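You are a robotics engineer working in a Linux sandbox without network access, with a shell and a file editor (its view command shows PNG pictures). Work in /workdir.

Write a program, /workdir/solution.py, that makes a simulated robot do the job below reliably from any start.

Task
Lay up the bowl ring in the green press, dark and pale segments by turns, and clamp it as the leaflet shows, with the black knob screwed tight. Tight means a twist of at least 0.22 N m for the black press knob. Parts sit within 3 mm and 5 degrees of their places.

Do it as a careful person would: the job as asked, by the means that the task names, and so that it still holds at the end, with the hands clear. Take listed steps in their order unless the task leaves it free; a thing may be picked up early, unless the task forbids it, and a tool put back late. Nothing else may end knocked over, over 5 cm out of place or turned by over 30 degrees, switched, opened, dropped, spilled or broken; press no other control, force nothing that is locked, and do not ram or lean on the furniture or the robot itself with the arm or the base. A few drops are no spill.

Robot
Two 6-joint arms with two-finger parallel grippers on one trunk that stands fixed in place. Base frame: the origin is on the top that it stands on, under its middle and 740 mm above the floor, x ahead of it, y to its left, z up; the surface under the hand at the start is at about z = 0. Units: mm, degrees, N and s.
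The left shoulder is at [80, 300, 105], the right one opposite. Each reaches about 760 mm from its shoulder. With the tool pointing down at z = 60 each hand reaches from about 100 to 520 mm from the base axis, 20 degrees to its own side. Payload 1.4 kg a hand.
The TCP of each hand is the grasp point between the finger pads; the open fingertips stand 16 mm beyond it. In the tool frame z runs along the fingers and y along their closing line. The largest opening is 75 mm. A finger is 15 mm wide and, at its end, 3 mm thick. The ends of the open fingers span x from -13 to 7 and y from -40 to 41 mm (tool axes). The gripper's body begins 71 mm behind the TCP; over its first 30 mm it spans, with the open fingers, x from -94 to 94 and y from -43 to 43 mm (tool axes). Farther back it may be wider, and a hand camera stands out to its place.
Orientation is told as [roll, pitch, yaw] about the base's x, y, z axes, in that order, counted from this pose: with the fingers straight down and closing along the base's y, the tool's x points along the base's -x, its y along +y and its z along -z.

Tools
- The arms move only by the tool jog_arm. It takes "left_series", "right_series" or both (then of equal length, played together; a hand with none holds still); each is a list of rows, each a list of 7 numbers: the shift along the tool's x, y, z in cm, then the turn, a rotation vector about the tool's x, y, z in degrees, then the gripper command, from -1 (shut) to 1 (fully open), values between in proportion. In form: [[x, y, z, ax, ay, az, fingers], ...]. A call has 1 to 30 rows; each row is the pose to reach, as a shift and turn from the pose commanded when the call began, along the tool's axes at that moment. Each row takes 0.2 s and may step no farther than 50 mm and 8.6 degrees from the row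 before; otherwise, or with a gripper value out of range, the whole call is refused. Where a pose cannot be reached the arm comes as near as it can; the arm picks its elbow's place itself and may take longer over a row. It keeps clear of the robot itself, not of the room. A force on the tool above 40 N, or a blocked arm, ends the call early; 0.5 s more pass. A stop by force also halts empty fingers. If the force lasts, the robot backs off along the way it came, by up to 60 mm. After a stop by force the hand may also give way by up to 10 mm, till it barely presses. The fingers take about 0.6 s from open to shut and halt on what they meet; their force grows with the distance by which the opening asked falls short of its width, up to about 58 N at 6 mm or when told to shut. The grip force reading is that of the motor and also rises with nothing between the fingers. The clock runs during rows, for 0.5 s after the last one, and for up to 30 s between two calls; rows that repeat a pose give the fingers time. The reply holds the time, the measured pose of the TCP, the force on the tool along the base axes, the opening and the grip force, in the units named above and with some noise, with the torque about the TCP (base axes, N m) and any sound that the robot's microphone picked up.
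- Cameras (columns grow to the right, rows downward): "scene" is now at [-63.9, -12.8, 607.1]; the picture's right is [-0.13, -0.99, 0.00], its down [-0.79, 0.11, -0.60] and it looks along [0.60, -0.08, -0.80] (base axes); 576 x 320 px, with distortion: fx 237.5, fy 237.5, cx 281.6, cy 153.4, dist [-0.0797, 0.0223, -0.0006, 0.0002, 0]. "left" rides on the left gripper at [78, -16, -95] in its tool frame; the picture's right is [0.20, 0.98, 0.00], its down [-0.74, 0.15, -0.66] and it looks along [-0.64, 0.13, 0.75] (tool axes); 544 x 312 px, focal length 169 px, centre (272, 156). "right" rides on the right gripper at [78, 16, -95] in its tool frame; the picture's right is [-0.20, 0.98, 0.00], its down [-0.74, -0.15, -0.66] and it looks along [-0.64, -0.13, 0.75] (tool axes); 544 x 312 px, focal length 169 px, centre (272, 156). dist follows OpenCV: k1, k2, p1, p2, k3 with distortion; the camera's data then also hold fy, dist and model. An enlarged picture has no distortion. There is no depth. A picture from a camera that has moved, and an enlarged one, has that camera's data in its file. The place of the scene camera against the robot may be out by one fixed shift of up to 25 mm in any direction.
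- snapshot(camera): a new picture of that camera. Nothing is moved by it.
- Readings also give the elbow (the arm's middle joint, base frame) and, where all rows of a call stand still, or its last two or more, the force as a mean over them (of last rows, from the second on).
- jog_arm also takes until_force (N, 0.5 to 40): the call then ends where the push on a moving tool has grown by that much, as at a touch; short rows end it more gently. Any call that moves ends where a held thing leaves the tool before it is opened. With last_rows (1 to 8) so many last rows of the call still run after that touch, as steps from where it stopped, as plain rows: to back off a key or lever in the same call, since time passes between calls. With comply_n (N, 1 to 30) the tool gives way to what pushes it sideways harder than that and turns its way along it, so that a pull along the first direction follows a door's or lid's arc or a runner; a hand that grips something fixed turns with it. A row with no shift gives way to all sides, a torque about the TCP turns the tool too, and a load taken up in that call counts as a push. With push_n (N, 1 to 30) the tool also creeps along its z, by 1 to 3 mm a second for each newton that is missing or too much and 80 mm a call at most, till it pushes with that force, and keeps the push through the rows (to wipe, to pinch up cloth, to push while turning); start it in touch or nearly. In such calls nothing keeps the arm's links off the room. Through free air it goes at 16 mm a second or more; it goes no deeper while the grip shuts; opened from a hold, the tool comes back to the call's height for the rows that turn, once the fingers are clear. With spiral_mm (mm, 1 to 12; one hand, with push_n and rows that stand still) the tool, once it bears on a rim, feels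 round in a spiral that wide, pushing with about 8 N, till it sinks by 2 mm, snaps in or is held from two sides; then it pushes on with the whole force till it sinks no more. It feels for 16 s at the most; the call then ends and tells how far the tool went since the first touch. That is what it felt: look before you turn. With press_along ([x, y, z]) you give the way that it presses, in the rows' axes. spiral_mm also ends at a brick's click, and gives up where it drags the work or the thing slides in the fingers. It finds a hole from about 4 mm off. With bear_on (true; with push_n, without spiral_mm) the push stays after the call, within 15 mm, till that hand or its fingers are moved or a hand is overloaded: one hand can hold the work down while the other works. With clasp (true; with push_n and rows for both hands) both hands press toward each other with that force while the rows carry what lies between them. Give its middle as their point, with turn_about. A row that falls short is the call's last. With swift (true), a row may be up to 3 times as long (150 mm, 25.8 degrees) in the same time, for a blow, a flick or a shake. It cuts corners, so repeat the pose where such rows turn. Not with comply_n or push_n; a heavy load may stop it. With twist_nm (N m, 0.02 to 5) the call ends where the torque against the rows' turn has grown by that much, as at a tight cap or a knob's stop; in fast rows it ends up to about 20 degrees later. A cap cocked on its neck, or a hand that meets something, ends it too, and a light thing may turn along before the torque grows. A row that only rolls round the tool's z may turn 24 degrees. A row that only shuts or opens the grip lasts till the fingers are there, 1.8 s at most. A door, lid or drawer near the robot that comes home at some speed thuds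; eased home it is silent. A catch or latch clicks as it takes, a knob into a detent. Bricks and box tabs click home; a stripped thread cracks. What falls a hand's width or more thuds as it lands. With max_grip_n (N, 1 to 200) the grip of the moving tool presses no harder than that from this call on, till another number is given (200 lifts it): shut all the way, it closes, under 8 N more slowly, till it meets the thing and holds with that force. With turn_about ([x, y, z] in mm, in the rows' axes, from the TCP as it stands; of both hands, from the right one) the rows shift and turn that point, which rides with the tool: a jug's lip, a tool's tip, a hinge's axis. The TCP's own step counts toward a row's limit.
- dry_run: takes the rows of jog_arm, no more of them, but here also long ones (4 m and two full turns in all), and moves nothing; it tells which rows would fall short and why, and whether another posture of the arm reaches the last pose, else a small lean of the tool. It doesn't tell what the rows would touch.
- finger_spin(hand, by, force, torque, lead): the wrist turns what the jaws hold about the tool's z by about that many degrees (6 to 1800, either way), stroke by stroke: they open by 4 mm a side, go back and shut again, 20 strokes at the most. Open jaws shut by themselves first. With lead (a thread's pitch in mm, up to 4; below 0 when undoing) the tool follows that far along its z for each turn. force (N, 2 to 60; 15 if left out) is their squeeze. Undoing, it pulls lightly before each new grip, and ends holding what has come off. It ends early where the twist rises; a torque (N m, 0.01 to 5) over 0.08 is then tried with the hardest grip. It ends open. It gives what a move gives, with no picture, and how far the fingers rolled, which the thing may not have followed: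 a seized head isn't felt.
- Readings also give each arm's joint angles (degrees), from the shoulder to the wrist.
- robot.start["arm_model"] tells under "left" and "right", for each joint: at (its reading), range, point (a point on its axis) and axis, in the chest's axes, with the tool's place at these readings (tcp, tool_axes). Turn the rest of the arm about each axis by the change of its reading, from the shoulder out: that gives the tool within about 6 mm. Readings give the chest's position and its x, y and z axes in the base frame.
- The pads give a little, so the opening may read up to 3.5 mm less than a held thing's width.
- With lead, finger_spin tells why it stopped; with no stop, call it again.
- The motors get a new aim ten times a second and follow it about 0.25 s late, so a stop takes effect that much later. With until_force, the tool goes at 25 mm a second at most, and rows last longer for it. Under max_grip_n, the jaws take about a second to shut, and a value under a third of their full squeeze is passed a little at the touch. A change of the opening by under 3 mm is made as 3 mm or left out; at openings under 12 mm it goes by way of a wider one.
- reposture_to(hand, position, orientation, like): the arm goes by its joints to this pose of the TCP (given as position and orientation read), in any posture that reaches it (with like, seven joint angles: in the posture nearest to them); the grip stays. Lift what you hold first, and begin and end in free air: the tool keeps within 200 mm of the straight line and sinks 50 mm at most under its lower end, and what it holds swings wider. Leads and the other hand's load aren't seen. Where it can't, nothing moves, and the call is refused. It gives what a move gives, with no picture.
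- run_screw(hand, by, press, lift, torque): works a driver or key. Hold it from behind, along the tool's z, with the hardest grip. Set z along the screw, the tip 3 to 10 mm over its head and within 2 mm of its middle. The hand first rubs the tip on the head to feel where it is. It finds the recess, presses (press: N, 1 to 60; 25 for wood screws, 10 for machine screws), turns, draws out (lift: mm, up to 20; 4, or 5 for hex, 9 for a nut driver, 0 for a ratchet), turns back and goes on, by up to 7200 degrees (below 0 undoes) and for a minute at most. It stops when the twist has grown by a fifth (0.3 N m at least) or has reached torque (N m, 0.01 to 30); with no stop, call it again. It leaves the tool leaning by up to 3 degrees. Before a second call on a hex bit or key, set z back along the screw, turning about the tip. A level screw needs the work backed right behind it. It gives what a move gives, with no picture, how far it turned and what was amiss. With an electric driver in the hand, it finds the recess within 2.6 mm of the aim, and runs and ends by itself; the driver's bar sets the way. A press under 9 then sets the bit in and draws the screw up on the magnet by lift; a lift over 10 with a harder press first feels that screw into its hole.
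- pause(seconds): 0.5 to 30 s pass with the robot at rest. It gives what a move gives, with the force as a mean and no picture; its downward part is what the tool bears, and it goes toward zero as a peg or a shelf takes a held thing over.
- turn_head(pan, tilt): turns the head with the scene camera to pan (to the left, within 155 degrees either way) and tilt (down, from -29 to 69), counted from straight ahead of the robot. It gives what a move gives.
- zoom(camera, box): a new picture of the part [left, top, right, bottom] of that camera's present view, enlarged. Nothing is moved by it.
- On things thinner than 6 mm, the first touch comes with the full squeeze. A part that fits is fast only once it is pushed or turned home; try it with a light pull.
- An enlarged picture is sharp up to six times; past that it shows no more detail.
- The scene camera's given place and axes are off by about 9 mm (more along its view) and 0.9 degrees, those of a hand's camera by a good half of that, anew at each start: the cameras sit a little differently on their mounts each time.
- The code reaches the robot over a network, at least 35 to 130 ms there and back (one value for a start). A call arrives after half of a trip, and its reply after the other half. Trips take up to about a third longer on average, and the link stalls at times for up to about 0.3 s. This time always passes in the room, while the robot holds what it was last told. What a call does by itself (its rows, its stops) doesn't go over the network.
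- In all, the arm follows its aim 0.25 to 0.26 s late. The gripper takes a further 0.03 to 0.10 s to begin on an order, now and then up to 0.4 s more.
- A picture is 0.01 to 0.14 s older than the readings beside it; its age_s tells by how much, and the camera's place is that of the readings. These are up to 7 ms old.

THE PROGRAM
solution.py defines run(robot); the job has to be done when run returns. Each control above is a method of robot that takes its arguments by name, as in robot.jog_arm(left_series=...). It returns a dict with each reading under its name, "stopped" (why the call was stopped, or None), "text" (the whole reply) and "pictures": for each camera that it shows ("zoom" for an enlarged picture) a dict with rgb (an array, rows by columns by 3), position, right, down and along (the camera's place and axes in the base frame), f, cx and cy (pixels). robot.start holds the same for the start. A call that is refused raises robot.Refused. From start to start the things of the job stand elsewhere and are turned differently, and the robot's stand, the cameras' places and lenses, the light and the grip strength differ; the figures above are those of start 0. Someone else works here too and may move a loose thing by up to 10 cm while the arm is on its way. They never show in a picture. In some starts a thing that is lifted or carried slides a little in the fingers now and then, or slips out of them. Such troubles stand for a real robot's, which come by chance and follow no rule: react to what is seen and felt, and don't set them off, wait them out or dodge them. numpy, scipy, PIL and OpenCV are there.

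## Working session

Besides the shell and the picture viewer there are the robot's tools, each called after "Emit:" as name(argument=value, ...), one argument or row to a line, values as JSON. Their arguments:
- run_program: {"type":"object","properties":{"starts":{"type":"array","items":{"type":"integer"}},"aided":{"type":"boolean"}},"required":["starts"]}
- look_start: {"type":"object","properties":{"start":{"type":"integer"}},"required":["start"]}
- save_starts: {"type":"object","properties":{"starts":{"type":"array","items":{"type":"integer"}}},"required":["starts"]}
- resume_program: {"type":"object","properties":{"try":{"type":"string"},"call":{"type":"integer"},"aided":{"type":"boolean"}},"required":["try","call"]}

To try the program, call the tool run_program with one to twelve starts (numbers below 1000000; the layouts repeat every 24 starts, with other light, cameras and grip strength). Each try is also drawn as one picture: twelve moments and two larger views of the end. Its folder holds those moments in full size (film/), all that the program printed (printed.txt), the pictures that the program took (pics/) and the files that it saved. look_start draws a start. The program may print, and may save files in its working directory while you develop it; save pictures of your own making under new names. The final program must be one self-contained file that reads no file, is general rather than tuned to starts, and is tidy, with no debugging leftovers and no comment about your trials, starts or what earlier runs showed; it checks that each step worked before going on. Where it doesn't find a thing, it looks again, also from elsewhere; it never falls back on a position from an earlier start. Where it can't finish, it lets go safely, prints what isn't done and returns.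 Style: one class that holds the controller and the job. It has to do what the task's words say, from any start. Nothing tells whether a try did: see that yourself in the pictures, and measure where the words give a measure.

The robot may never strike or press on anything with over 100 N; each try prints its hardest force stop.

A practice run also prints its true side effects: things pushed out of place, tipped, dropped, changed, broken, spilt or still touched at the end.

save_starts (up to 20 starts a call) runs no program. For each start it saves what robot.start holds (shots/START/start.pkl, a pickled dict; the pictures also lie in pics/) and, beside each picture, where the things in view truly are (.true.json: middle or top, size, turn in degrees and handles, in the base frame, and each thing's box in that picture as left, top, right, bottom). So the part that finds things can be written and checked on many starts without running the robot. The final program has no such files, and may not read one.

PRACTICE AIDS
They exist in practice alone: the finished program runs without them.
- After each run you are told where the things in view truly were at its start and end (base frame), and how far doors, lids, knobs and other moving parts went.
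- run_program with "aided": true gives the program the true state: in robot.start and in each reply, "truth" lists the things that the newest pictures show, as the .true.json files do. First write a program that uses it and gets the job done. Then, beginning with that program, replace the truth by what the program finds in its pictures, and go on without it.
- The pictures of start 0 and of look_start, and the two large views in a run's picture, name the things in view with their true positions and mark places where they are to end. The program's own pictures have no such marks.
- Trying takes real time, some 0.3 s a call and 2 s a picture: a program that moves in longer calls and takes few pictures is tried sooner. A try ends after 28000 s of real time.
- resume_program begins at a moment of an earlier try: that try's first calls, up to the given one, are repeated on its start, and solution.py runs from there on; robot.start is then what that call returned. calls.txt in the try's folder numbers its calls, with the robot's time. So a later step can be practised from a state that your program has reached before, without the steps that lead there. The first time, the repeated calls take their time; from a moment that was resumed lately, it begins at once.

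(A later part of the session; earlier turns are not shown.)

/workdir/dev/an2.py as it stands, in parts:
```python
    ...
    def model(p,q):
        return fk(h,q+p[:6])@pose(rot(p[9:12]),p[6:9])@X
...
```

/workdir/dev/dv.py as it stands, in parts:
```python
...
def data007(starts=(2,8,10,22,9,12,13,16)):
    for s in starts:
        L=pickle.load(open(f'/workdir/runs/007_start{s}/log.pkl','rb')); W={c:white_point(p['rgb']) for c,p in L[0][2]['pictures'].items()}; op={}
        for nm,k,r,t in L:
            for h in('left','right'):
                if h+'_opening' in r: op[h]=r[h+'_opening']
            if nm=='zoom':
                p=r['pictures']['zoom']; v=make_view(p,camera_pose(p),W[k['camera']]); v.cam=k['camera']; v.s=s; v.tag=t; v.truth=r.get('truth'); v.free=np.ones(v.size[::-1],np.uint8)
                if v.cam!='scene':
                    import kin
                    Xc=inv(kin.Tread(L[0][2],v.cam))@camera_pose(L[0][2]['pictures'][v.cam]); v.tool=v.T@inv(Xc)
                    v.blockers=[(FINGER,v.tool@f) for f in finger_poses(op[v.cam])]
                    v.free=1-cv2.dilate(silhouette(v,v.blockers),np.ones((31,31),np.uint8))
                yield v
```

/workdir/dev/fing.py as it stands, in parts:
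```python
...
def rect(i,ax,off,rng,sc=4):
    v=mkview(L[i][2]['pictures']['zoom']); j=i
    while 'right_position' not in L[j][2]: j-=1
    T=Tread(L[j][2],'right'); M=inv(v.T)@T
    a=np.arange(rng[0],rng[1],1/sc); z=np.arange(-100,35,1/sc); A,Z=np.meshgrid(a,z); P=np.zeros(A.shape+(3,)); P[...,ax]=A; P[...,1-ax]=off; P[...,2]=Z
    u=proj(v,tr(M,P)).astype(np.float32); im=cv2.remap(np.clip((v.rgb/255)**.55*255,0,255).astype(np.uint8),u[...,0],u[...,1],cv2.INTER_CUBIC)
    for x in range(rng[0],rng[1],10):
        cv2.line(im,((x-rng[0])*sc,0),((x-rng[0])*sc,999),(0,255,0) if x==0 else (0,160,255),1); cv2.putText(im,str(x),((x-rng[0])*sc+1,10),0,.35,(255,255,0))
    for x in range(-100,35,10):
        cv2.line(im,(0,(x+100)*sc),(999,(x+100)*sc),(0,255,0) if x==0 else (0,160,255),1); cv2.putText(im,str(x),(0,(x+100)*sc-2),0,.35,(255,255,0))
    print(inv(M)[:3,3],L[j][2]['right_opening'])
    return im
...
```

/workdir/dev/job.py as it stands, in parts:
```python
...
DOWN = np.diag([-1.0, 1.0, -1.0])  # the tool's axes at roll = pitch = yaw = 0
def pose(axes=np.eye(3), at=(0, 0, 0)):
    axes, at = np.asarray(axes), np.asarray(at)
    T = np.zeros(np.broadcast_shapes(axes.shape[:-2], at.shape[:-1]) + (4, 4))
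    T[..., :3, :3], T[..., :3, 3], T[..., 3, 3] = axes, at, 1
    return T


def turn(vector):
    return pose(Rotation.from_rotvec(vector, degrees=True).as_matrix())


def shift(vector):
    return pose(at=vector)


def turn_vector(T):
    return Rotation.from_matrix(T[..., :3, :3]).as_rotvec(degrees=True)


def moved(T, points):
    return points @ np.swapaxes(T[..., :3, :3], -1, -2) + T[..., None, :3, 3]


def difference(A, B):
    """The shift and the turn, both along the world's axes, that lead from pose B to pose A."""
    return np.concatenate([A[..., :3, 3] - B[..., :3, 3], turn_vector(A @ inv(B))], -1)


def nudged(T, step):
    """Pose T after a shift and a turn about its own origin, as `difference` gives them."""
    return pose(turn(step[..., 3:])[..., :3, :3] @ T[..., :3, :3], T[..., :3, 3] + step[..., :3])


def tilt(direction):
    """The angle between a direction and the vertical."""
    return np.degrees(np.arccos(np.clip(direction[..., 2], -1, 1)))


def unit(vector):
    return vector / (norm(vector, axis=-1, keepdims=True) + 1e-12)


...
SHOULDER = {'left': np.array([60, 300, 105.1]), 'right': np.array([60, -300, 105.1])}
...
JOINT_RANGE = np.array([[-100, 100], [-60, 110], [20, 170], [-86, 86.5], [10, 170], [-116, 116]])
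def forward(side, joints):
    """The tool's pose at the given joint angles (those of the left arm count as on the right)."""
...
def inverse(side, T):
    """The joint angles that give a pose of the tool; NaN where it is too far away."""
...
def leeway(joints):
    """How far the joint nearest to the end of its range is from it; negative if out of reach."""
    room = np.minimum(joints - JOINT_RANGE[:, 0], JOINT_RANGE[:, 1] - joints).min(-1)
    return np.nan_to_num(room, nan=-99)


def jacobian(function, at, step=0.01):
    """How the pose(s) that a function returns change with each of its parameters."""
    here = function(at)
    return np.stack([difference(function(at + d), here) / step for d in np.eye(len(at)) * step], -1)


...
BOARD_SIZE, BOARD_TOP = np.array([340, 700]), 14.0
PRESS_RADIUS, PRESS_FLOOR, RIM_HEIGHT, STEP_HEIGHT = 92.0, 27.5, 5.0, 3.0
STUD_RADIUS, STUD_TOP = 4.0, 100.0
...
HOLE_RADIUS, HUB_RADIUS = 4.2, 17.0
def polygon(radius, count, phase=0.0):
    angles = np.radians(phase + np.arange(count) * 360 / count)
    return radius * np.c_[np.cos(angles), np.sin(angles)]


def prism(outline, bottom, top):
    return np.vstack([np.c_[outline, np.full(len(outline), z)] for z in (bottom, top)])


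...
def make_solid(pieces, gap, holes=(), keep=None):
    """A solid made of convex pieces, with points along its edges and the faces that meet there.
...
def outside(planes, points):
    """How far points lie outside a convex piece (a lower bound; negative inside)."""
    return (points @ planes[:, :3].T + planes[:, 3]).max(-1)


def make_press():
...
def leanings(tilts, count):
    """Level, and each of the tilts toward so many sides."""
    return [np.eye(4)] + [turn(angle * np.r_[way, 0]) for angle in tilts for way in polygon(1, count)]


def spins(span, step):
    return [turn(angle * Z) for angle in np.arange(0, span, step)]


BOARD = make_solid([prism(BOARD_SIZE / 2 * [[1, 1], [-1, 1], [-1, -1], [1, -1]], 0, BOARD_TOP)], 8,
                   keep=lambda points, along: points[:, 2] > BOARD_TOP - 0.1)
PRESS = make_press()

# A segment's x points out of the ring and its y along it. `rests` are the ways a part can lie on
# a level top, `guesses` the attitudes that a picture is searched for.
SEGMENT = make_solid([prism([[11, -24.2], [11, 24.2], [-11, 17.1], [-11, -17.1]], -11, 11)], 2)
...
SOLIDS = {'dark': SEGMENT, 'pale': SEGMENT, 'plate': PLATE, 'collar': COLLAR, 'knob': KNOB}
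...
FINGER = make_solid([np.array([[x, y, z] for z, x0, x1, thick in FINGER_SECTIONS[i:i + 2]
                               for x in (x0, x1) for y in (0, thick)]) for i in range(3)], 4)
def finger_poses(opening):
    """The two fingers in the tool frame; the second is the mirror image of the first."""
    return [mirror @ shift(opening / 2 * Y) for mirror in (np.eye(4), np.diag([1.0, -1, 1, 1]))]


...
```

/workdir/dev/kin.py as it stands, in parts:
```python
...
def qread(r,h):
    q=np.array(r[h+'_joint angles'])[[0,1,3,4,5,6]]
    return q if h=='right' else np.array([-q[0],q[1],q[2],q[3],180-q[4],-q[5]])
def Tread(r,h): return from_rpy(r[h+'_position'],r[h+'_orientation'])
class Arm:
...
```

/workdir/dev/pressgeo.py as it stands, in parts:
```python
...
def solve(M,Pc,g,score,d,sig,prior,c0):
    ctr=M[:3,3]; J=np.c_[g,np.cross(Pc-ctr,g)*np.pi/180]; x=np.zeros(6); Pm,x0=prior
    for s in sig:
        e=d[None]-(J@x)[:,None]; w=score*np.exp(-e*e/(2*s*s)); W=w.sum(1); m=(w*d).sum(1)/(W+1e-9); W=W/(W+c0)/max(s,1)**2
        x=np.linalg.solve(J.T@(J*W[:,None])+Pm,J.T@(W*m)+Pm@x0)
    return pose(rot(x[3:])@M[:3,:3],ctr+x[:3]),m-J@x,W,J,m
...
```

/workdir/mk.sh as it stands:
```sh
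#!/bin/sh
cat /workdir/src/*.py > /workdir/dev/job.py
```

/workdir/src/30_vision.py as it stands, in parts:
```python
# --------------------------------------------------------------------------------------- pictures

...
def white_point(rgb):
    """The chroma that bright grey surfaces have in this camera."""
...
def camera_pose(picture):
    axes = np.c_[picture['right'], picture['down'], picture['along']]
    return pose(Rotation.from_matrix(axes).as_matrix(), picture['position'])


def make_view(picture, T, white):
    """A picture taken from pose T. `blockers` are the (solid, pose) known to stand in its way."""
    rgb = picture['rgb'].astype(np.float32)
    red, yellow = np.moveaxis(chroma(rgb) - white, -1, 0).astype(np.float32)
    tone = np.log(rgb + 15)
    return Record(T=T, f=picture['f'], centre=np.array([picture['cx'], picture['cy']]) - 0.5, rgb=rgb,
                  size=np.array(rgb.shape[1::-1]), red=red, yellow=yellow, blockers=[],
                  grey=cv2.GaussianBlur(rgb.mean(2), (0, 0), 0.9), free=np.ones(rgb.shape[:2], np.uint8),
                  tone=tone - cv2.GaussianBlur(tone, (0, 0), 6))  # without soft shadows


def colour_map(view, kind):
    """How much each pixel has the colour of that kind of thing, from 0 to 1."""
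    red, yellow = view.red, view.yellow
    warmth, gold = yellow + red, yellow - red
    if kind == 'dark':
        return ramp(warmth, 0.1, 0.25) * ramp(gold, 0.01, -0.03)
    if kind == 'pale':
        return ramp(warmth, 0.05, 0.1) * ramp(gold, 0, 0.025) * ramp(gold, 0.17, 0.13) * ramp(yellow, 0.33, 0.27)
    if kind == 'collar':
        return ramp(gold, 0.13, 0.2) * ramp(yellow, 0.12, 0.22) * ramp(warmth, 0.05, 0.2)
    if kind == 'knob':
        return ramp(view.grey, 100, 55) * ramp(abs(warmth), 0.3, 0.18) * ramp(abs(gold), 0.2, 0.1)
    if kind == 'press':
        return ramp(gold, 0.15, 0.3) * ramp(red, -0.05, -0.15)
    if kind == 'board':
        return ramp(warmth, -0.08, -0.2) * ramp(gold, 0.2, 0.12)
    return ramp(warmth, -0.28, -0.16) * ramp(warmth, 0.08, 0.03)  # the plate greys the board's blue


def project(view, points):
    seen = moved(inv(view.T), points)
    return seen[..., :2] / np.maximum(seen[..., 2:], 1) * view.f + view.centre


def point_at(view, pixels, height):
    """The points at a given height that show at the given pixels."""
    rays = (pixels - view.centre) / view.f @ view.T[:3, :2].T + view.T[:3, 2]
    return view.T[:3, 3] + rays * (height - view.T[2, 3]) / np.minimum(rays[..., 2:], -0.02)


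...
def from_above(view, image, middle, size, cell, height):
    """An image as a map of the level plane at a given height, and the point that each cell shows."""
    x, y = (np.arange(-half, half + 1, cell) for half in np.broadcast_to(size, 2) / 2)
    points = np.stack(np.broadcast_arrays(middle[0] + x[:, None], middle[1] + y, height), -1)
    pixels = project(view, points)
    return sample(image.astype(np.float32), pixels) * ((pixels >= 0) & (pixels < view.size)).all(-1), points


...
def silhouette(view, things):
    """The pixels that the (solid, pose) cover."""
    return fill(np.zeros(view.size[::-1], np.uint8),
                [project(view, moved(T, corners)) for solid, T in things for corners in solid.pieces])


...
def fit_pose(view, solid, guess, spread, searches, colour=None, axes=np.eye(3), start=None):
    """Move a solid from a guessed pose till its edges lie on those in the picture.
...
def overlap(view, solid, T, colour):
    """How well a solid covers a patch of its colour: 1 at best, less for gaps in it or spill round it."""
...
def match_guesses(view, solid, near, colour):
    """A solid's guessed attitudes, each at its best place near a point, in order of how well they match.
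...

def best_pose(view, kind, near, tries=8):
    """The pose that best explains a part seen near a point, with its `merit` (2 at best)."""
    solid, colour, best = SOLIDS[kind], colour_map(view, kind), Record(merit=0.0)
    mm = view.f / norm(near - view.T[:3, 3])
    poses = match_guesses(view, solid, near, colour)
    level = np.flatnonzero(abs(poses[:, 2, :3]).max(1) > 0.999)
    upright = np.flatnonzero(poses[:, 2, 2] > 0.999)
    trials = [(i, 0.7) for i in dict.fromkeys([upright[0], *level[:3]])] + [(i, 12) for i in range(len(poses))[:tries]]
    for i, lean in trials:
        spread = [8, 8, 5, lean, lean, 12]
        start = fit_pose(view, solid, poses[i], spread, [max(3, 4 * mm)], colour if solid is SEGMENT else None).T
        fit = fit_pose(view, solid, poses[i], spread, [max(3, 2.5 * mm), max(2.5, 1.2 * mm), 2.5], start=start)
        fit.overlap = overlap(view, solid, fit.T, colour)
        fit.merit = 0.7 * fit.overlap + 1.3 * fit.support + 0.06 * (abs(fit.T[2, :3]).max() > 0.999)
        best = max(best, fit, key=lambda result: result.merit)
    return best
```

View /workdir/tmp/m.png

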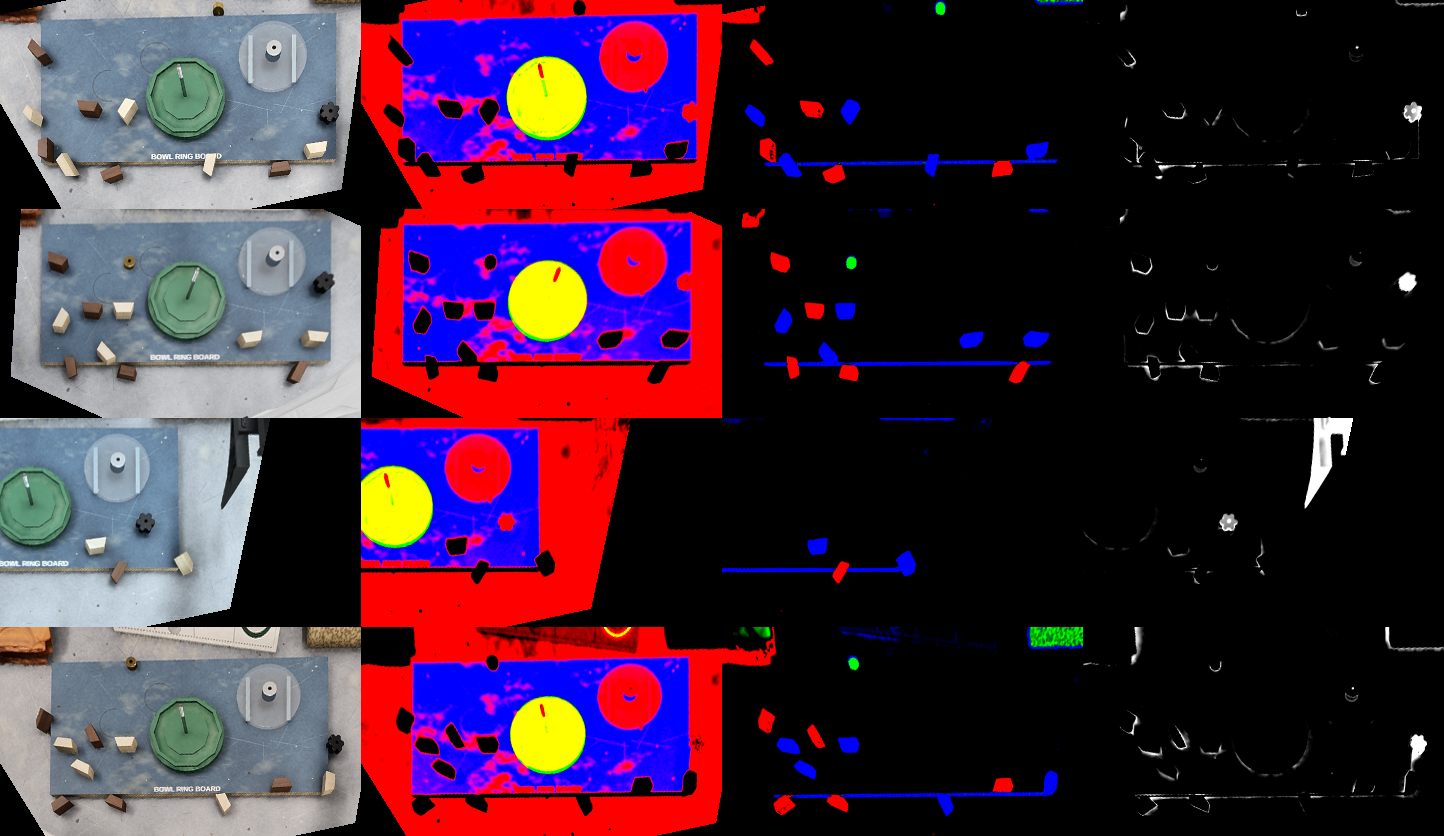

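```bash
cd /workdir; cat > src/40_grips.py <<'E'
# ------------------------------------------------------------------------------------------ grips

TIP = 16.0  # from the TCP to the fingertips
BODY = make_solid([prism([[-99, -48], [25, -48], [25, 48], [-99, 48]], -200, -68),
                   prism([[25, -35], [97, -35], [97, 35], [25, 35]], -130, -76)], 14)


def pinches(kind, T):
    """The lines along which a part can be pinched, in its own frame.

    Each is (direction, a point on it, width, where that point may lie on the pad: x and depths
    behind the fingertip, whether the part can go to its place in that grip).
    """
    if SOLIDS[kind] is SEGMENT:
        ends = [(Y, 4 * X, 48.4, -1, (2, -1), False)] if abs(T[2, 0]) > 0.7 else []
        return [(X, 0 * X, 22, -4, (1, -2), True), (Z, 0 * X, 22, -4, (1, -2), False)] + ends
    if kind == 'knob':
        return ([(np.r_[way, 0], 4 * Z, 39.9, -4, (12, 9, 6), True) for way in polygon(1, 6, 30)[:3]]
                + [(np.r_[way, 0], 4 * Z, 44, -2, (9, 6), False) for way in polygon(1, 6)[:3]])
    level = unit(np.cross(T[2, :3], Z) + 1e-6 * X)
    diameters = [turn(angle * Z)[:3, :3] @ level for angle in range(0, 180, 15)]
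    if kind == 'plate':
        return [(way, 4 * Z, 2 * HUB_RADIUS, -1, (5, 2, 0), True) for way in diameters]
    if abs(T[2, 2]) > 0.8:
        return [(way, 0 * X, 26, 0, (3, 1, -1), True) for way in diameters]
    return [(way, 0 * X, 26, -1, (6, 3), False) for way in diameters] + [(Z, 0 * X, 10, -2, (3, 0), False)]


def grips(kind, T):
    """Arrays of ways to take a part at pose T: `tool` as the fingers shut, `held` the part's pose in
    the tool once they have turned it square to the pads, `width`, `final` and `cost`."""
    found = []
    pitch, roll = (a.ravel() for a in np.meshgrid(np.arange(-42, 43, 3.5), [0, -10, 10, -20, 20]))
    for direction, point, width, x, depths, final in pinches(kind, T):
        across = T[:3, :3] @ direction
        if abs(across[2]) > 0.72:
            continue
        down = unit(across[2] * across - Z)
        for y in (across, -across):
            square = pose(np.c_[np.cross(y, down), y, down], moved(T, point[None])[0]) @ turn(pitch[:, None] * Y)
            for rank, depth in enumerate(depths):
                back = shift([-x, 0, depth - TIP])
                tool = square @ turn(roll[:, None] * X) @ back
                cost = (tilt(-tool[:, :3, 2]) / 30) ** 2 + (roll / 8) ** 2 + 0.3 * rank
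                use = np.flatnonzero((roll == 0) | (kind != 'plate'))
                found += [(tool[use], inv(square[use] @ back) @ T, np.full(len(use), width),
                           np.full(len(use), final), cost[use])]
    return Record(**dict(zip(('tool', 'held', 'width', 'final', 'cost'), map(np.concatenate, zip(*found)))))


def resting_attitudes(kind, T):
    """The attitudes in which a part may be set down: (attitude, cost, the lean from which it
    still falls into it). The one in which it goes to its place is free of cost."""
    if SOLIDS[kind] is SEGMENT:
        return [(np.eye(4), 0, 30), (turn(180 * X), 0, 30), (turn(90 * Y), 20, 25), (turn(-90 * Y), 20, 25)]
    if kind == 'collar':
        return [(np.eye(4), 0, 42), (turn(180 * X), 0, 42)]
    if kind == 'knob':
        return [(np.eye(4), 0, 24)] + [(turn(90 * X) @ spin, 20, 20) for spin in spins(360, 60)]
    return [(np.eye(4), 0, 0)]


def lowest(solid, T):
    return min(moved(T, piece)[..., 2].min() for piece in solid.pieces)


def distance_to(things, points):
    """The least distance from some points to any of the (solid, pose), up to 40 mm."""
    least = 40.0
    for solid, T in things:
        near = points[norm(points - T[:3, 3], axis=1) < solid.radius + least]
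        if len(near):
            local = moved(inv(T), near)
            least = min(least, *(outside(planes, local).min() for planes in solid.hulls))
    return least


E
cat > src/50_class.py <<'E'
# ---------------------------------------------------------------------------------------- the job

FRICTION = np.array([0.45, 1.0, 0.9, 0.8, 0.8, 0.65])  # by how much each joint trails its aim
# A flick of the aim by more than the threshold moves a resting joint by this share of the excess.
FLICK_THRESHOLD, FLICK_SHARE = np.array([1.2, 1.4, 1.4, 1.2, 1.2, 1.2]), np.array([0.6, 0.6, 0.6, 0.35, 0.35, 0.35])
SHOULDER_JOINT = np.eye(6)[1]
# Uncertainty of an arm's model: joint zeros, the camera on its mount, the base in the world, sag.
MODEL_SPREAD = np.array([2.5] * 6 + [3] * 3 + [0.5] * 3 + [20] * 2 + [0.5] * 2)


class BowlRingJob:
    """The controller of both arms and the job. A step that has to start afresh raises
    InterruptedError; one that cannot be done raises RuntimeError."""

    def __init__(self, robot):
        self.robot = robot
        self.lenses = robot.start['pictures']
        self.white = {name: white_point(picture['rgb']) for name, picture in self.lenses.items()}
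        self.arms = [self._new_arm(side) for side in SHOULDER]
        self.main = self.board = self.press = self.head = None
        self.loose = []  # parts that lie about: kind, T, seen (by a hand camera)
        self.placed = []  # parts in the press: kind, T, place

    def _new_arm(self, side):
        reading = self.robot.start
        tool = self._read_pose(side, reading)
        arm = Record(side=side, mount=inv(tool) @ camera_pose(self.lenses[side]), model=np.zeros(len(MODEL_SPREAD)),
                     sightings=[], fix=np.eye(4), grip=75.0, load=None, in_step=False, parked=False)
        self._read(arm, reading)
        arm.aim = arm.joints
        return arm

    # ------------------------------------------------------------------------- where an arm is

    @staticmethod
    def _read_pose(side, reading):
        attitude = Rotation.from_euler('xyz', reading[side + '_orientation'], degrees=True)
        return pose(attitude.as_matrix() @ DOWN, reading[side + '_position'])

    def _read(self, arm, reading):
        """Take the joint angles from a reply, sharpened by the finer reading of the tool's position."""
        joints = np.array(reading[arm.side + '_joint angles'])[[0, 1, 3, 4, 5, 6]]
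        if arm.side == 'left':
            joints = joints * [-1, 1, 1, 1, -1, -1] + [0, 0, 0, 0, 180, 0]
        J = jacobian(lambda q: forward(arm.side, q), joints)
        miss = difference(self._read_pose(arm.side, reading), forward(arm.side, joints))
        arm.joints = joints + solve(J.T @ J + np.eye(6), J.T @ miss)
        arm.opening = reading[arm.side + '_opening']

    @staticmethod
    def _joint_errors(joints, model):
        """How far the true joint angles are from the read ones: their zeros, and sag under the arm's weight."""
        upper, fore = np.sin(np.radians(np.cumsum(joints[..., 1:3], -1))).T
        return model[:6] + np.multiply.outer(model[14] * (upper.T + 0.6 * fore.T), np.eye(6)[1]) \
            + np.multiply.outer(model[15] * fore.T, np.eye(6)[2])

    def _model_tool(self, arm, joints, model):
        return shift([*model[12:14], 0]) @ forward(arm.side, joints + self._joint_errors(joints, model))

    def _model_camera(self, arm, joints, model):
        return self._model_tool(arm, joints, model) @ nudged(arm.mount, model[6:12])

    def _tool(self, arm, joints=None):
        """The tool's pose in the world."""
        return arm.fix @ self._model_tool(arm, arm.joints if joints is None else joints, arm.model)

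    def _joints_for(self, arm, T):
        true = inverse(arm.side, inv(arm.fix @ shift([*arm.model[12:14], 0])) @ T)
        return true - self._joint_errors(true - arm.model[:6], arm.model)

    def _learn(self, arm, camera, covariance):
        """Add a sighting of where the hand's camera truly is, and fit the arm's model to all of them."""
        J = jacobian(lambda q: self._model_camera(arm, q, arm.model), arm.joints)
        weight = inv(covariance + 0.15 ** 2 * J @ J.T)  # each joint has some play
        arm.sightings.append((arm.joints, camera, weight))
        joints, cameras, weights = map(np.array, zip(*arm.sightings))
        for _ in range(3):
            J = jacobian(lambda model: self._model_camera(arm, joints, model), arm.model)
            miss = difference(cameras, self._model_camera(arm, joints, arm.model))[..., None]
            trust = 1 / (1 + miss.mT @ weights @ miss / 20 * (len(joints) > 3))
            weighted = trust * J.mT @ weights
            arm.model = arm.model + solve((weighted @ J).sum(0) + np.diag(MODEL_SPREAD ** -2),
                                          (weighted @ miss).sum(0)[:, 0] - arm.model / MODEL_SPREAD ** 2)
        arm.fix = camera @ inv(self._model_camera(arm, arm.joints, arm.model))

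    # ----------------------------------------------------------------------------------- moving

    def _send(self, arm, aims, **options):
        """Aim the joints at these angles, one row each. The last reply is returned."""
        for first in range(0, len(aims), 30):
            chunk = np.array(aims[first:first + 30])
            steps = inv(forward(arm.side, arm.aim)) @ forward(arm.side, chunk)
            rows = np.c_[steps[:, :3, 3] / 10, turn_vector(steps), np.full(len(chunk), arm.grip / 37.5 - 1)]
            reply = self.robot.jog_arm(**{arm.side + '_series': rows.tolist()}, **options)
            self._read(arm, reply)
            arm.aim, arm.parked = chunk[-1], False
            if reply['stopped']:
                arm.aim, arm.in_step = arm.joints, False
                raise InterruptedError(f'the {arm.side} arm stopped: {reply["stopped"]}')
        return reply

    def _steer(self, arm, aims, hold=0):
        """Aim the joints at these angles in turn, with rows put in between where a step is too long."""
        rows = [arm.aim]
        for aim in aims:
            step = difference(forward(arm.side, aim), forward(arm.side, rows[-1]))
            count = int(max(norm(step[:3]) / 42, norm(step[3:]) / 8.2)) + 1
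            rows += list(np.linspace(rows[-1], aim, count + 1)[1:])
        return self._send(arm, rows[1:] + rows[-1:] * hold)

    def _follow(self, arm, path, hold=0):
        """Lead the joints through these angles, aiming ahead of each by its friction."""
        aims, reached, way = [], arm.joints, np.zeros(6)
        for joints in path:
            moves = abs(joints - reached) > 0.25
            way, reached = np.where(moves, np.sign(joints - reached), way), np.where(moves, joints, reached)
            aims.append(reached + FRICTION * way)
        return self._steer(arm, aims, hold)

    def _get_in_step(self, arm):
        """After a stop the robot's commanded pose is not known; set it anew, in free air."""
        if not arm.in_step:
            aim = np.clip(arm.joints, *JOINT_RANGE.T)
            T = forward(arm.side, aim)
            attitude = Rotation.from_matrix(T[:3, :3] @ DOWN).as_euler('xyz', degrees=True)
            reply = self.robot.reposture_to(hand=arm.side, position=T[:3, 3].tolist(), orientation=attitude.tolist())
            self._read(arm, reply)
            arm.aim, arm.in_step = aim, True

    def _settle(self, arm, goal, point, tolerance, tries=6):
        """Bring a point of the tool to where a pose of the tool has it, within (level, height, yaw).

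        Friction leaves the joints a few tenths of a degree off; short flicks of the aim take that up.
        """
        def miss():
            return difference(goal @ point, self._tool(arm) @ point)

        for _ in range(tries):
            error, lag = miss(), self._joints_for(arm, goal) - arm.joints
            if (np.array([norm(error[:2]), abs(error[2]), abs(error[5])]) < tolerance).all() and norm(error[3:5]) < 1.5:
                return True
            if abs(lag).max() > 0.9:
                self._follow(arm, [arm.joints + lag], hold=1)
                continue
            J = jacobian(lambda q: self._tool(arm, q) @ point, arm.joints)
            weight = 1 / np.array([tolerance[0], tolerance[0], tolerance[1], 2, 2, tolerance[2]]) ** 2
            step = solve(J.T * weight @ J + np.diag([1e4, 6, 1e4, 1, 1, 1]), J.T * weight @ error)
            flick = np.where(abs(step) > 0.05, np.sign(step) * FLICK_THRESHOLD + step / FLICK_SHARE, 0).clip(-3.4, 3.4)
            self._send(arm, [arm.joints, arm.joints + flick, arm.joints])
        return False

    def _raised(self, arm, T, height):
        """The joint angles for a pose lifted by a height. Where the wrist cannot keep the tool's
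        attitude up there, the shoulder makes up the rest."""
        for share in (1, 0.5, 0.25, 0):
            joints = self._joints_for(arm, shift(share * height * Z) @ T)
            if leeway(joints) > 0:
                break
        lever = norm(T[:2, 3] - SHOULDER[arm.side][:2]) - 20
        return joints - np.degrees((1 - share) * height / lever) * SHOULDER_JOINT

    def _set_grip(self, arm, opening, aim=None, rows=3):
        arm.grip = float(np.clip(opening, 0, 75))
        self._send(arm, [arm.aim if aim is None else aim] * rows)

    def _obstacles(self):
        return [(BOARD, self.board), (PRESS, self.press)] + [(SOLIDS[p.kind], p.T) for p in self.loose + self.placed]

    def _room(self, tool, opening, load=None, ignore=None):
        """How far the gripper at a pose, with a (solid, pose in the tool) as its load, is from all else."""
        hand = [(FINGER, tool @ finger) for finger in finger_poses(opening)] + [(BODY, tool)]
        hand += [(load[0], tool @ load[1])] if load else []
        points = np.vstack([moved(T, solid.points[::1 + len(solid.points) // 350]) for solid, T in hand])
        things = [thing for thing in self._obstacles() if ignore is None or thing[1] is not ignore.T]
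        stud = self.press[:3, 3] + np.outer([STUD_TOP - 4, STUD_TOP - 20], Z)
        return min(points[:, 2].min(), distance_to(things, points), distance_to(hand, stud) - STUD_RADIUS,
                   self._room_behind(points))

    def _room_behind(self, points):
        """The leaflet and other people's things stand behind the board; no part of the hand goes there."""
        local = moved(inv(self.board), points)
        return (BOARD_SIZE[0] / 2 + 40 + 0.15 * local[:, 2] - local[:, 0]).min()

    def _travel(self, arm, goal, hold=0):
        """Go to these joint angles through free air, the shoulder lifting the hand over what is in the way."""
        for other in self.arms:
            if other is not arm:
                self._park(other)
        self._get_in_step(arm)
        load = arm.load and (SOLIDS[arm.load.kind], arm.load.held)

        def room(joints):
            return self._room(self._tool(arm, joints), max(arm.opening, arm.grip), load)

        ends = self._tool(arm, np.linspace(arm.joints, goal, 9))
        steps = difference(ends[1:], ends[:-1])
        count = int(np.maximum(norm(steps[:, :3], axis=1) / 40, norm(steps[:, 3:], axis=1) / 7.5).sum()) + 1
        share = np.linspace(0, 1, count + 1)
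        wanted = np.minimum(22, min(room(arm.joints), room(goal)) - 1 + 5 * np.minimum(share, 1 - share) * count)
        for tuck in (0, 8, 16):
            path = arm.joints + np.outer(share, goal - arm.joints) + tuck * np.outer(np.sin(np.pi * share), [0, -1, 1.2, 0, 0, 0])
            corners = moved(self._tool(arm, path), np.vstack([BODY.pieces[0], [0, 0, TIP]]))
            if count < 3 or self._room_behind(corners[1:-1].reshape(-1, 3)) > min(10, wanted[0]):
                break
        lift = np.zeros(count + 1)
        for i in range(1, count):
            while lift[i] < 30 and room(path[i] - lift[i] * SHOULDER_JOINT) < wanted[i]:
                lift[i] += 2
        lift = (lift - 3 * np.maximum(abs(np.arange(count + 1)[:, None] - np.arange(count + 1)) - 1, 0)).max(1)
        path = list(path - np.outer(lift, SHOULDER_JOINT)) + [goal] * bool(lift[-1])
        self._follow(arm, path[0 if lift[0] else 1:], hold)

    def _park(self, arm):
        """Raise the arm and swing it out of the way of the other and of the scene camera."""
        if not arm.parked:
            self._get_in_step(arm)
            rest = np.array([60 if arm.side == 'left' else -60, -10, 85, 75, 90, 0])
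            lever = max(200, norm(self._tool(arm)[:2, 3] - SHOULDER[arm.side][:2]))
            up = arm.joints - np.degrees(max(0, 200 - self._tool(arm)[2, 3]) / lever) * SHOULDER_JOINT
            arm.grip = arm.grip if arm.load else 75.0
            self._steer(arm, [up, np.r_[(2 * up[0] + rest[0]) / 3, (up[1:] + 3 * rest[1:]) / 4], rest])
            arm.parked = True

    # ---------------------------------------------------------------------------------- looking

    def _zoom(self, camera, T, points):
        """An enlarged picture that holds these points, from a camera at pose T."""
        lens = self.lenses[camera]
        size = np.array(lens['rgb'].shape[1::-1])
        flat = project(Record(T=T, f=1, centre=0), points).clip(-2, 2)
        square = np.minimum((flat ** 2).sum(1, keepdims=True), 1.5)
        k1, k2 = lens.get('dist', (0, 0))[:2]
        pixels = (flat * (1 + k1 * square + k2 * square ** 2) * lens['f'] + [lens['cx'], lens['cy']]).clip(0, size)
        half = size / 2 * np.clip((np.ptp(pixels, axis=0) / size).max(), 1 / 6, 0.98)
        middle = np.clip((pixels.min(0) + pixels.max(0)) / 2, half, size - half)
        box = np.round(np.r_[middle - half, middle + half]).astype(int).tolist()
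        return self.robot.zoom(camera=camera, box=box)['pictures']['zoom']

    def _scene_view(self, points):
        picture = self._zoom('scene', self.head.fix @ self.head.T, points)
        return make_view(picture, self.head.fix @ camera_pose(picture), self.white['scene'])

    def _hand_view(self, arm, points):
        """A picture of these points from the hand's camera, with its fingers masked."""
        mount = nudged(arm.mount, arm.model[6:12])
        picture = self._zoom(arm.side, self._tool(arm) @ mount, points)
        arm.joints = inverse(arm.side, camera_pose(picture) @ inv(arm.mount))
        view = make_view(picture, self._tool(arm) @ mount, self.white[arm.side])
        view.mount = mount
        view.blockers = [(FINGER, self._tool(arm) @ finger) for finger in finger_poses(arm.opening)]
        width = int(view.f / 45) * 2 + 1
        view.free = 1 - cv2.dilate(silhouette(view, view.blockers), np.ones((width, width), np.uint8))
        return view

    @staticmethod
    def _around(middle, radius):
        return middle + np.c_[polygon(radius, 12), np.zeros(12)]

    def _turn_head(self, pan, tilt):
        self.robot.turn_head(pan=float(pan), tilt=float(tilt))
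        self.robot.pause(seconds=0.5)
        picture = self.robot.snapshot(camera='scene')['pictures']['scene']
        self.head = Record(T=camera_pose(picture), fix=np.eye(4))

    def _find_board(self):
        """Find the press and its board with the scene camera, and level that camera on the board."""
        for pan in (0, -30, 30):
            self._turn_head(pan, 52)
            view = self._scene_view(self._around(np.array([380, 0, 0]), 900))
            green, points = from_above(view, colour_map(view, 'press'), (380, 0), (700, 1500), 4, PRESS_FLOOR)
            disc = cv2.getStructuringElement(cv2.MORPH_ELLIPSE, (45, 45)).astype(np.float32)
            cover = cv2.filter2D(green, -1, disc / disc.sum())
            if cover.max() > 0.7:
                press = points[cover > cover.max() - 0.03].mean(0)
                toward = press - self.head.T[:3, 3]
                self._turn_head(np.degrees(np.arctan2(toward[1], toward[0])), 52)
                if self._level_on_board(press * [1, 1, 0]):
                    return
        raise RuntimeError('the press and its board were not found')

    def _level_on_board(self, press):
        view = self._scene_view(press + np.array([[x, y, 0] for x in (-230, 280) for y in (-430, 430)]))
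        blue, points = from_above(view, colour_map(view, 'board'), press, (700, 1100), 3, BOARD_TOP)
        mask = cv2.morphologyEx((blue > 0.5).astype(np.uint8), cv2.MORPH_OPEN, np.ones((3, 3), np.uint8))
        count, labels = cv2.connectedComponents(cv2.morphologyEx(mask, cv2.MORPH_CLOSE, np.ones((7, 7), np.uint8)))
        if count < 2:
            return False
        middle, size, angle = cv2.minAreaRect(points[labels == np.bincount(labels[labels > 0]).argmax(), :2].astype(np.float32))
        guess = shift([*middle, 0]) @ turn(((angle + 90 * (size[0] > size[1]) + 90) % 180 - 90) * Z)
        spread = [20, 20, 20, 1.5, 1.5, 3]
        fit = fit_pose(view, BOARD, guess, spread, [20, 10, 4], colour_map(view, 'board'))
        fit = fit_pose(view, BOARD, guess, spread, [3, 2.5], start=fit.T)
        if fit.support < 0.5:
            return False
        self.board = shift(fit.T[:3, 3] * [1, 1, 0]) @ turn(turn_vector(fit.T)[2] * Z)
        self.head.fix = self.board @ inv(fit.T)
        press = moved(self.head.fix, press[None])[0] * [1, 1, 0]
        view = self._scene_view(self._around(press + 40 * Z, 150))
        fits = [self._fit_press(view, shift(press) @ turn(yaw * Z), [15, 15, 2, 0.3, 0.3, 6], 30) for yaw in (0, -12, 12)]
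        fit = max(fits, key=lambda result: result.support)
        self.press = shift(fit.T[:3, 3] * [1, 1, 0]) @ turn(turn_vector(fit.T)[2] * Z)
        return fit.support > 0.4

    @staticmethod
    def _fit_press(view, guess, spread, error):
        """Fit the press to a picture in which it may be off by `error` mm: its green outline, then its edges."""
        mm = view.f / norm(guess[:3, 3] - view.T[:3, 3])
        searches = [search * mm for search in (40, 20, 8, 3) if search < 2 * error]
        start = fit_pose(view, PRESS_BASE, guess, spread, searches, colour_map(view, 'press')).T
        return fit_pose(view, PRESS, guess, spread, [max(3, 3 * mm), max(3, 1.5 * mm), 2.5], start=start)

    def _sight_press(self, arm, view, error=4):
        """Correct the arm and the view by where the press shows. Tells whether it showed well enough."""
        own = list(view.blockers)
        view.blockers += [(SOLIDS[part.kind], part.T) for part in self.placed if part.kind != 'plate']
        fit = self._fit_press(view, self.press, [error] * 3 + [min(3, error / 4)] * 3, error)
        view.blockers = own
        if fit.support < 0.45 or fit.count < 60:
            return False
        correction = self.press @ inv(fit.T)
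        lever = np.eye(6)
        lever[:3, 3:] = np.radians(np.cross(np.eye(3), view.T[:3, 3] - fit.T[:3, 3])).T
        view.T = correction @ view.T
        view.blockers = [(solid, correction @ T) for solid, T in own]
        self._learn(arm, view.T, 4 * lever @ inv(fit.information) @ lever.T)
        return True

    def _viewpoints(self, arm, target, distance, margin):
        """The joint angles from which the hand's camera has a point in plain view, the most upright first."""
        ray = unit(arm.mount[:3, 2] - 0.2 * arm.mount[:3, 1])
        attitudes = np.array([lean @ spin @ pose(DOWN) for lean in leanings([15, 30, 45], 8) for spin in spins(360, 30)])
        tools = shift(target) @ attitudes @ shift(-arm.mount[:3, 3] - distance * ray)
        joints = self._joints_for(arm, tools)
        steep = tilt(-attitudes[:, :3, :3] @ ray)
        return [joints[i] for i in np.flatnonzero((leeway(joints) > 2) & (steep < 62))
                if self._room(tools[i], 75) > margin]

    def _calibrate(self, arm):
        """Look at the press from several sides, which tells the errors of the arm and its camera."""
        target = self.press[:3, 3] + PRESS_FLOOR * Z
        for _ in range(10):
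            if len(arm.sightings) >= (6 if arm is self.main else 4):
                return
            first = not arm.sightings
            for distance in (300, 360, 420) if first else (215, 270, 330, 400):
                choices = np.array(self._viewpoints(arm, target, distance, 39 if first else 30))
                if len(choices) > 8:
                    break
            been = np.array([sighting[0] for sighting in arm.sightings] + [arm.joints])
            novelty = norm((choices[:, None] - been) * [1, 1, 1, 1, 1.5, 0.5], axis=2).min(1)
            effort = abs(choices - arm.joints).max(1)
            arm.grip = 75.0
            self._travel(arm, choices[np.argmax(np.minimum(novelty, 45) - 0.1 * effort - first * abs(choices[:, 5]))], hold=4)
            error = 50 if first else 20 if len(arm.sightings) < 3 else 10
            self._sight_press(arm, self._hand_view(arm, self._around(target, PRESS_RADIUS + 1.3 * error)), error)
        raise RuntimeError(f'the {arm.side} hand could not make out the press')

    def _ground(self, point):
        """The height of the table, the board or the press under a point."""
        if norm(point[:2] - self.press[:2, 3]) < PRESS_RADIUS:
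            return PRESS_FLOOR + STEP_HEIGHT
        return BOARD_TOP * (abs(moved(inv(self.board), point[None])[0, :2]) < BOARD_SIZE / 2).all()

    def _missing(self, kind):
        return (5 if SOLIDS[kind] is SEGMENT else 1) - sum(part.kind == kind for part in self.placed)

    def _search(self, view, middle, size, close):
        """Renew the list of loose parts in a patch of the table. `close` is true for a hand's view."""
        def mask(solid, T, width):
            view.free &= 1 - cv2.dilate(silhouette(view, [(solid, T)]), np.ones((width, width), np.uint8))

        def shows(part):
            cover = silhouette(view, [(SOLIDS[part.kind], part.T)])
            pixel = project(view, part.T[None, :3, 3])[0]
            return ((abs(part.T[:2, 3] - middle[:2]) < np.array(size) / 2).all()
                    and (abs(pixel - view.size / 2) < view.size * 0.42).all() and view.free[cover > 0].mean() > 0.7)

        def add(kind, T):
            self.loose.append(Record(kind=kind, T=T, seen=close))
            if kind != 'plate':
                mask(SOLIDS[kind], T, 3)

        view.blockers += [(BOARD, self.board @ shift(-Z))]
        known, self.loose = [(part, shows(part)) for part in self.loose], []
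        for part in self.placed:
            mask(SOLIDS[part.kind], part.T, 5)
        for part, visible in known:
            if not visible:
                self.loose.append(part)
                if part.kind != 'plate':
                    mask(SOLIDS[part.kind], part.T, 9)
            elif part.seen:
                fit = refit(view, part.kind, part.T)
                if fit.merit > GOOD_MERIT[part.kind]:
                    add(part.kind, fit.T)
        for kind in filter(self._missing, ('dark', 'pale', 'collar', 'knob', 'plate')):
            blur = {'plate': 30, 'collar': 5}.get(kind, 7)
            colour = colour_map(view, kind)
            tried = np.zeros((0, 3))
            while len(tried) < 12 and (SOLIDS[kind] is SEGMENT or not any(part.kind == kind and part.seen >= close for part in self.loose)):
                cover, points = from_above(view, colour * view.free, middle, np.add(size, 4 * blur), 2, 24)
                local = moved(inv(self.board), points)
                allowed = (abs(local[..., :2]) < BOARD_SIZE / 2).all(-1) if kind == 'plate' else local[..., 0] < BOARD_SIZE[0] / 2 + 40
                cover = cv2.GaussianBlur((cover * allowed).astype(np.float32), (0, 0), blur / 2)
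                cover *= (abs(points - middle)[..., :2] < np.array(size) / 2).all(-1)
                cover *= (norm(points[:, :, None] - tried, axis=-1) > 3 * blur).all(-1)
                if cover.max() < (0.7 if kind == 'plate' else 0.55):
                    break
                spot = points[cover > 0.93 * cover.max()]
                spot = spot[norm(spot - points.reshape(-1, 3)[cover.argmax()], axis=1) < 3 * blur].mean(0)
                tried = np.vstack([tried, spot])
                height = self._ground(spot) + (18 if kind == 'plate' else 6 if kind == 'collar' else 12)
                fit = best_pose(view, kind, point_at(view, project(view, spot[None]), height)[0])
                twins = [part for part in self.loose if part.kind == kind and
                         (norm(part.T[:3, 3] - fit.T[:3, 3]) < 20 or SOLIDS[kind] is not SEGMENT)]
                if fit.merit > GOOD_MERIT[kind] - (0.2 if close else 0.35):
                    self.loose = [part for part in self.loose if not any(part is twin for twin in twins)]
                    add(kind, fit.T)
                    if SOLIDS[kind] is not SEGMENT:
                        break

    def _survey(self):
        """Find the loose parts with the scene camera, both arms out of its way."""
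        for arm in self.arms:
            self._park(arm)
        self.loose = []
        size = np.array([245, 460])
        for x, y in np.ndindex(2, 2):
            middle = self.board[:3, 3] + [(x - 0.5) * size[0] - 30, (y - 0.5) * size[1], 0]
            corners = middle + np.array([[u, v, 20] for u in (-1, 1) for v in (-1, 1)]) * [*(size / 2 + 45), 1]
            self._search(self._scene_view(corners), middle, size + 10, close=False)

    def _inspect(self, arm, middle, radius):
        """Renew the loose parts round a point from where the hand now is."""
        self._search(self._hand_view(arm, self._around(middle, radius + 12)), middle, (2 * radius,) * 2, close=True)

E
python3 - <<'E'
s=open('/workdir/src/20_solids.py').read()
s=s.replace("PRESS = make_press()\n","PRESS = make_press()\nPRESS_BASE = make_solid(PRESS.pieces[:1], 4)\n")
open('/workdir/src/20_solids.py','w').write(s)
s=open('/workdir/src/30_vision.py').read()
s=s[:s.index('def best_pose')]+'''GOOD_MERIT = {'dark': 1.6, 'pale': 1.6, 'plate': 1.45, 'collar': 1.55, 'knob': 1.5}


def is_level(T):
    return abs(T[..., 2, :3]).max(-1) > 0.999


def refit(view, kind, guess, lean=None):
    """Fit a part that lies within a few mm of a guess; its `merit` is about 2 at best."""
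    solid, colour = SOLIDS[kind], colour_map(view, kind)
    mm = view.f / norm(guess[:3, 3] - view.T[:3, 3])
    lean = lean or (0.7 if is_level(guess) else 12)
    spread = [8, 8, 5, lean, lean, 12]
    start = fit_pose(view, solid, guess, spread, [max(3, 4 * mm)], colour if solid is SEGMENT else None).T
    fit = fit_pose(view, solid, guess, spread, [max(3, 2.5 * mm), max(2.5, 1.2 * mm), 2.5], start=start)
    fit.overlap = overlap(view, solid, fit.T, colour)
    fit.merit = 0.7 * fit.overlap + 1.3 * fit.support + 0.06 * is_level(fit.T)
    return fit


def best_pose(view, kind, near):
    """The pose that best explains a part seen near a point."""
    poses = match_guesses(view, SOLIDS[kind], near, colour_map(view, kind))
    level = dict.fromkeys([np.flatnonzero(poses[:, 2, 2] > 0.999)[0], *np.flatnonzero(is_level(poses))[:3]])
    fits = [refit(view, kind, poses[i]) for i in level] + [refit(view, kind, T, 12) for T in poses[:7]]
    return max(fits, key=lambda fit: fit.merit)


'''
s=s.replace('''def colour_map(view, kind):
    """How much each pixel has the colour of that kind of thing, from 0 to 1."""
''','''def colour_map(view, kind):
    """How much each pixel has the colour of that kind of thing, from 0 to 1."""
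    if kind not in view.colours:
        view.colours[kind] = colour_rule(view, kind)
    return view.colours[kind]


def colour_rule(view, kind):
''').replace("blockers=[],\n                  grey","blockers=[], colours={},\n                  grey")
open('/workdir/src/30_vision.py','w').write(s)
E
cat > dev/harness.py <<'E'
"""dev harness: records every call, so that a run can be replayed offline"""
import sys,pickle,time,traceback; sys.path.insert(0,'/workdir/dev')
import numpy as np
np.set_printoptions(precision=1,suppress=True,linewidth=200)
class Rec:
    def __init__(s,robot): s._r=robot; s.start=robot.start; s.Refused=robot.Refused; s.log=[('start',{},robot.start)]; s.t=0; s.truth=robot.start.get('truth')
    def __getattr__(s,name):
        def f(**k):
            r=getattr(s._r,name)(**k); s.log.append((name,k,r)); s.t=r.get('t',s.t); s.truth=r.get('truth',s.truth); return r
        return f
    def save(s): pickle.dump(s.log,open('log.pkl','wb'))
class Done(BaseException): pass
class Replay:
    class Refused(Exception): pass
    def __init__(s,run):
        import glob; s.log=pickle.load(open(glob.glob(f'/workdir/runs/{run}*/log.pkl')[0],'rb')); s.start=s.log[0][2]; s.i=0; s.t=0; s.truth=s.start.get('truth')
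    def __getattr__(s,name):
        def f(**k):
            s.i+=1
            if s.i>=len(s.log) or s.log[s.i][0]!=name: raise Done(f'{s.i} {name}')
            r=s.log[s.i][2]; s.t=r.get('t',s.t); s.truth=r.get('truth',s.truth); return r
        return f
E
cat > solution.py <<'E'
import sys; sys.path.insert(0,'/workdir/dev')
from harness import *
import job
def run(robot):
    R=Rec(robot)
    try:
        j=job.BowlRingJob(R)
        for a in j.arms: j._park(a)
        j._find_board(); print('board',j.board[:2,3],job.turn_vector(j.board)[2].round(2),'press',j.press[:2,3]-j.board[:2,3],job.turn_vector(j.press)[2].round(2),R.t)
        j.main=min(j.arms,key=lambda a:job.norm(job.SHOULDER[a.side][:2]-j.press[:2,3]))
        j._survey(); print(''.join(sorted(p.kind[:2] for p in j.loose)),R.t)
        for a in j.arms: j._calibrate(a); print(a.side,a.model,R.t)
    finally: R.save()
E
./mk.sh; cd dev; python3 -c "import job"
```

```text
(no output)
```

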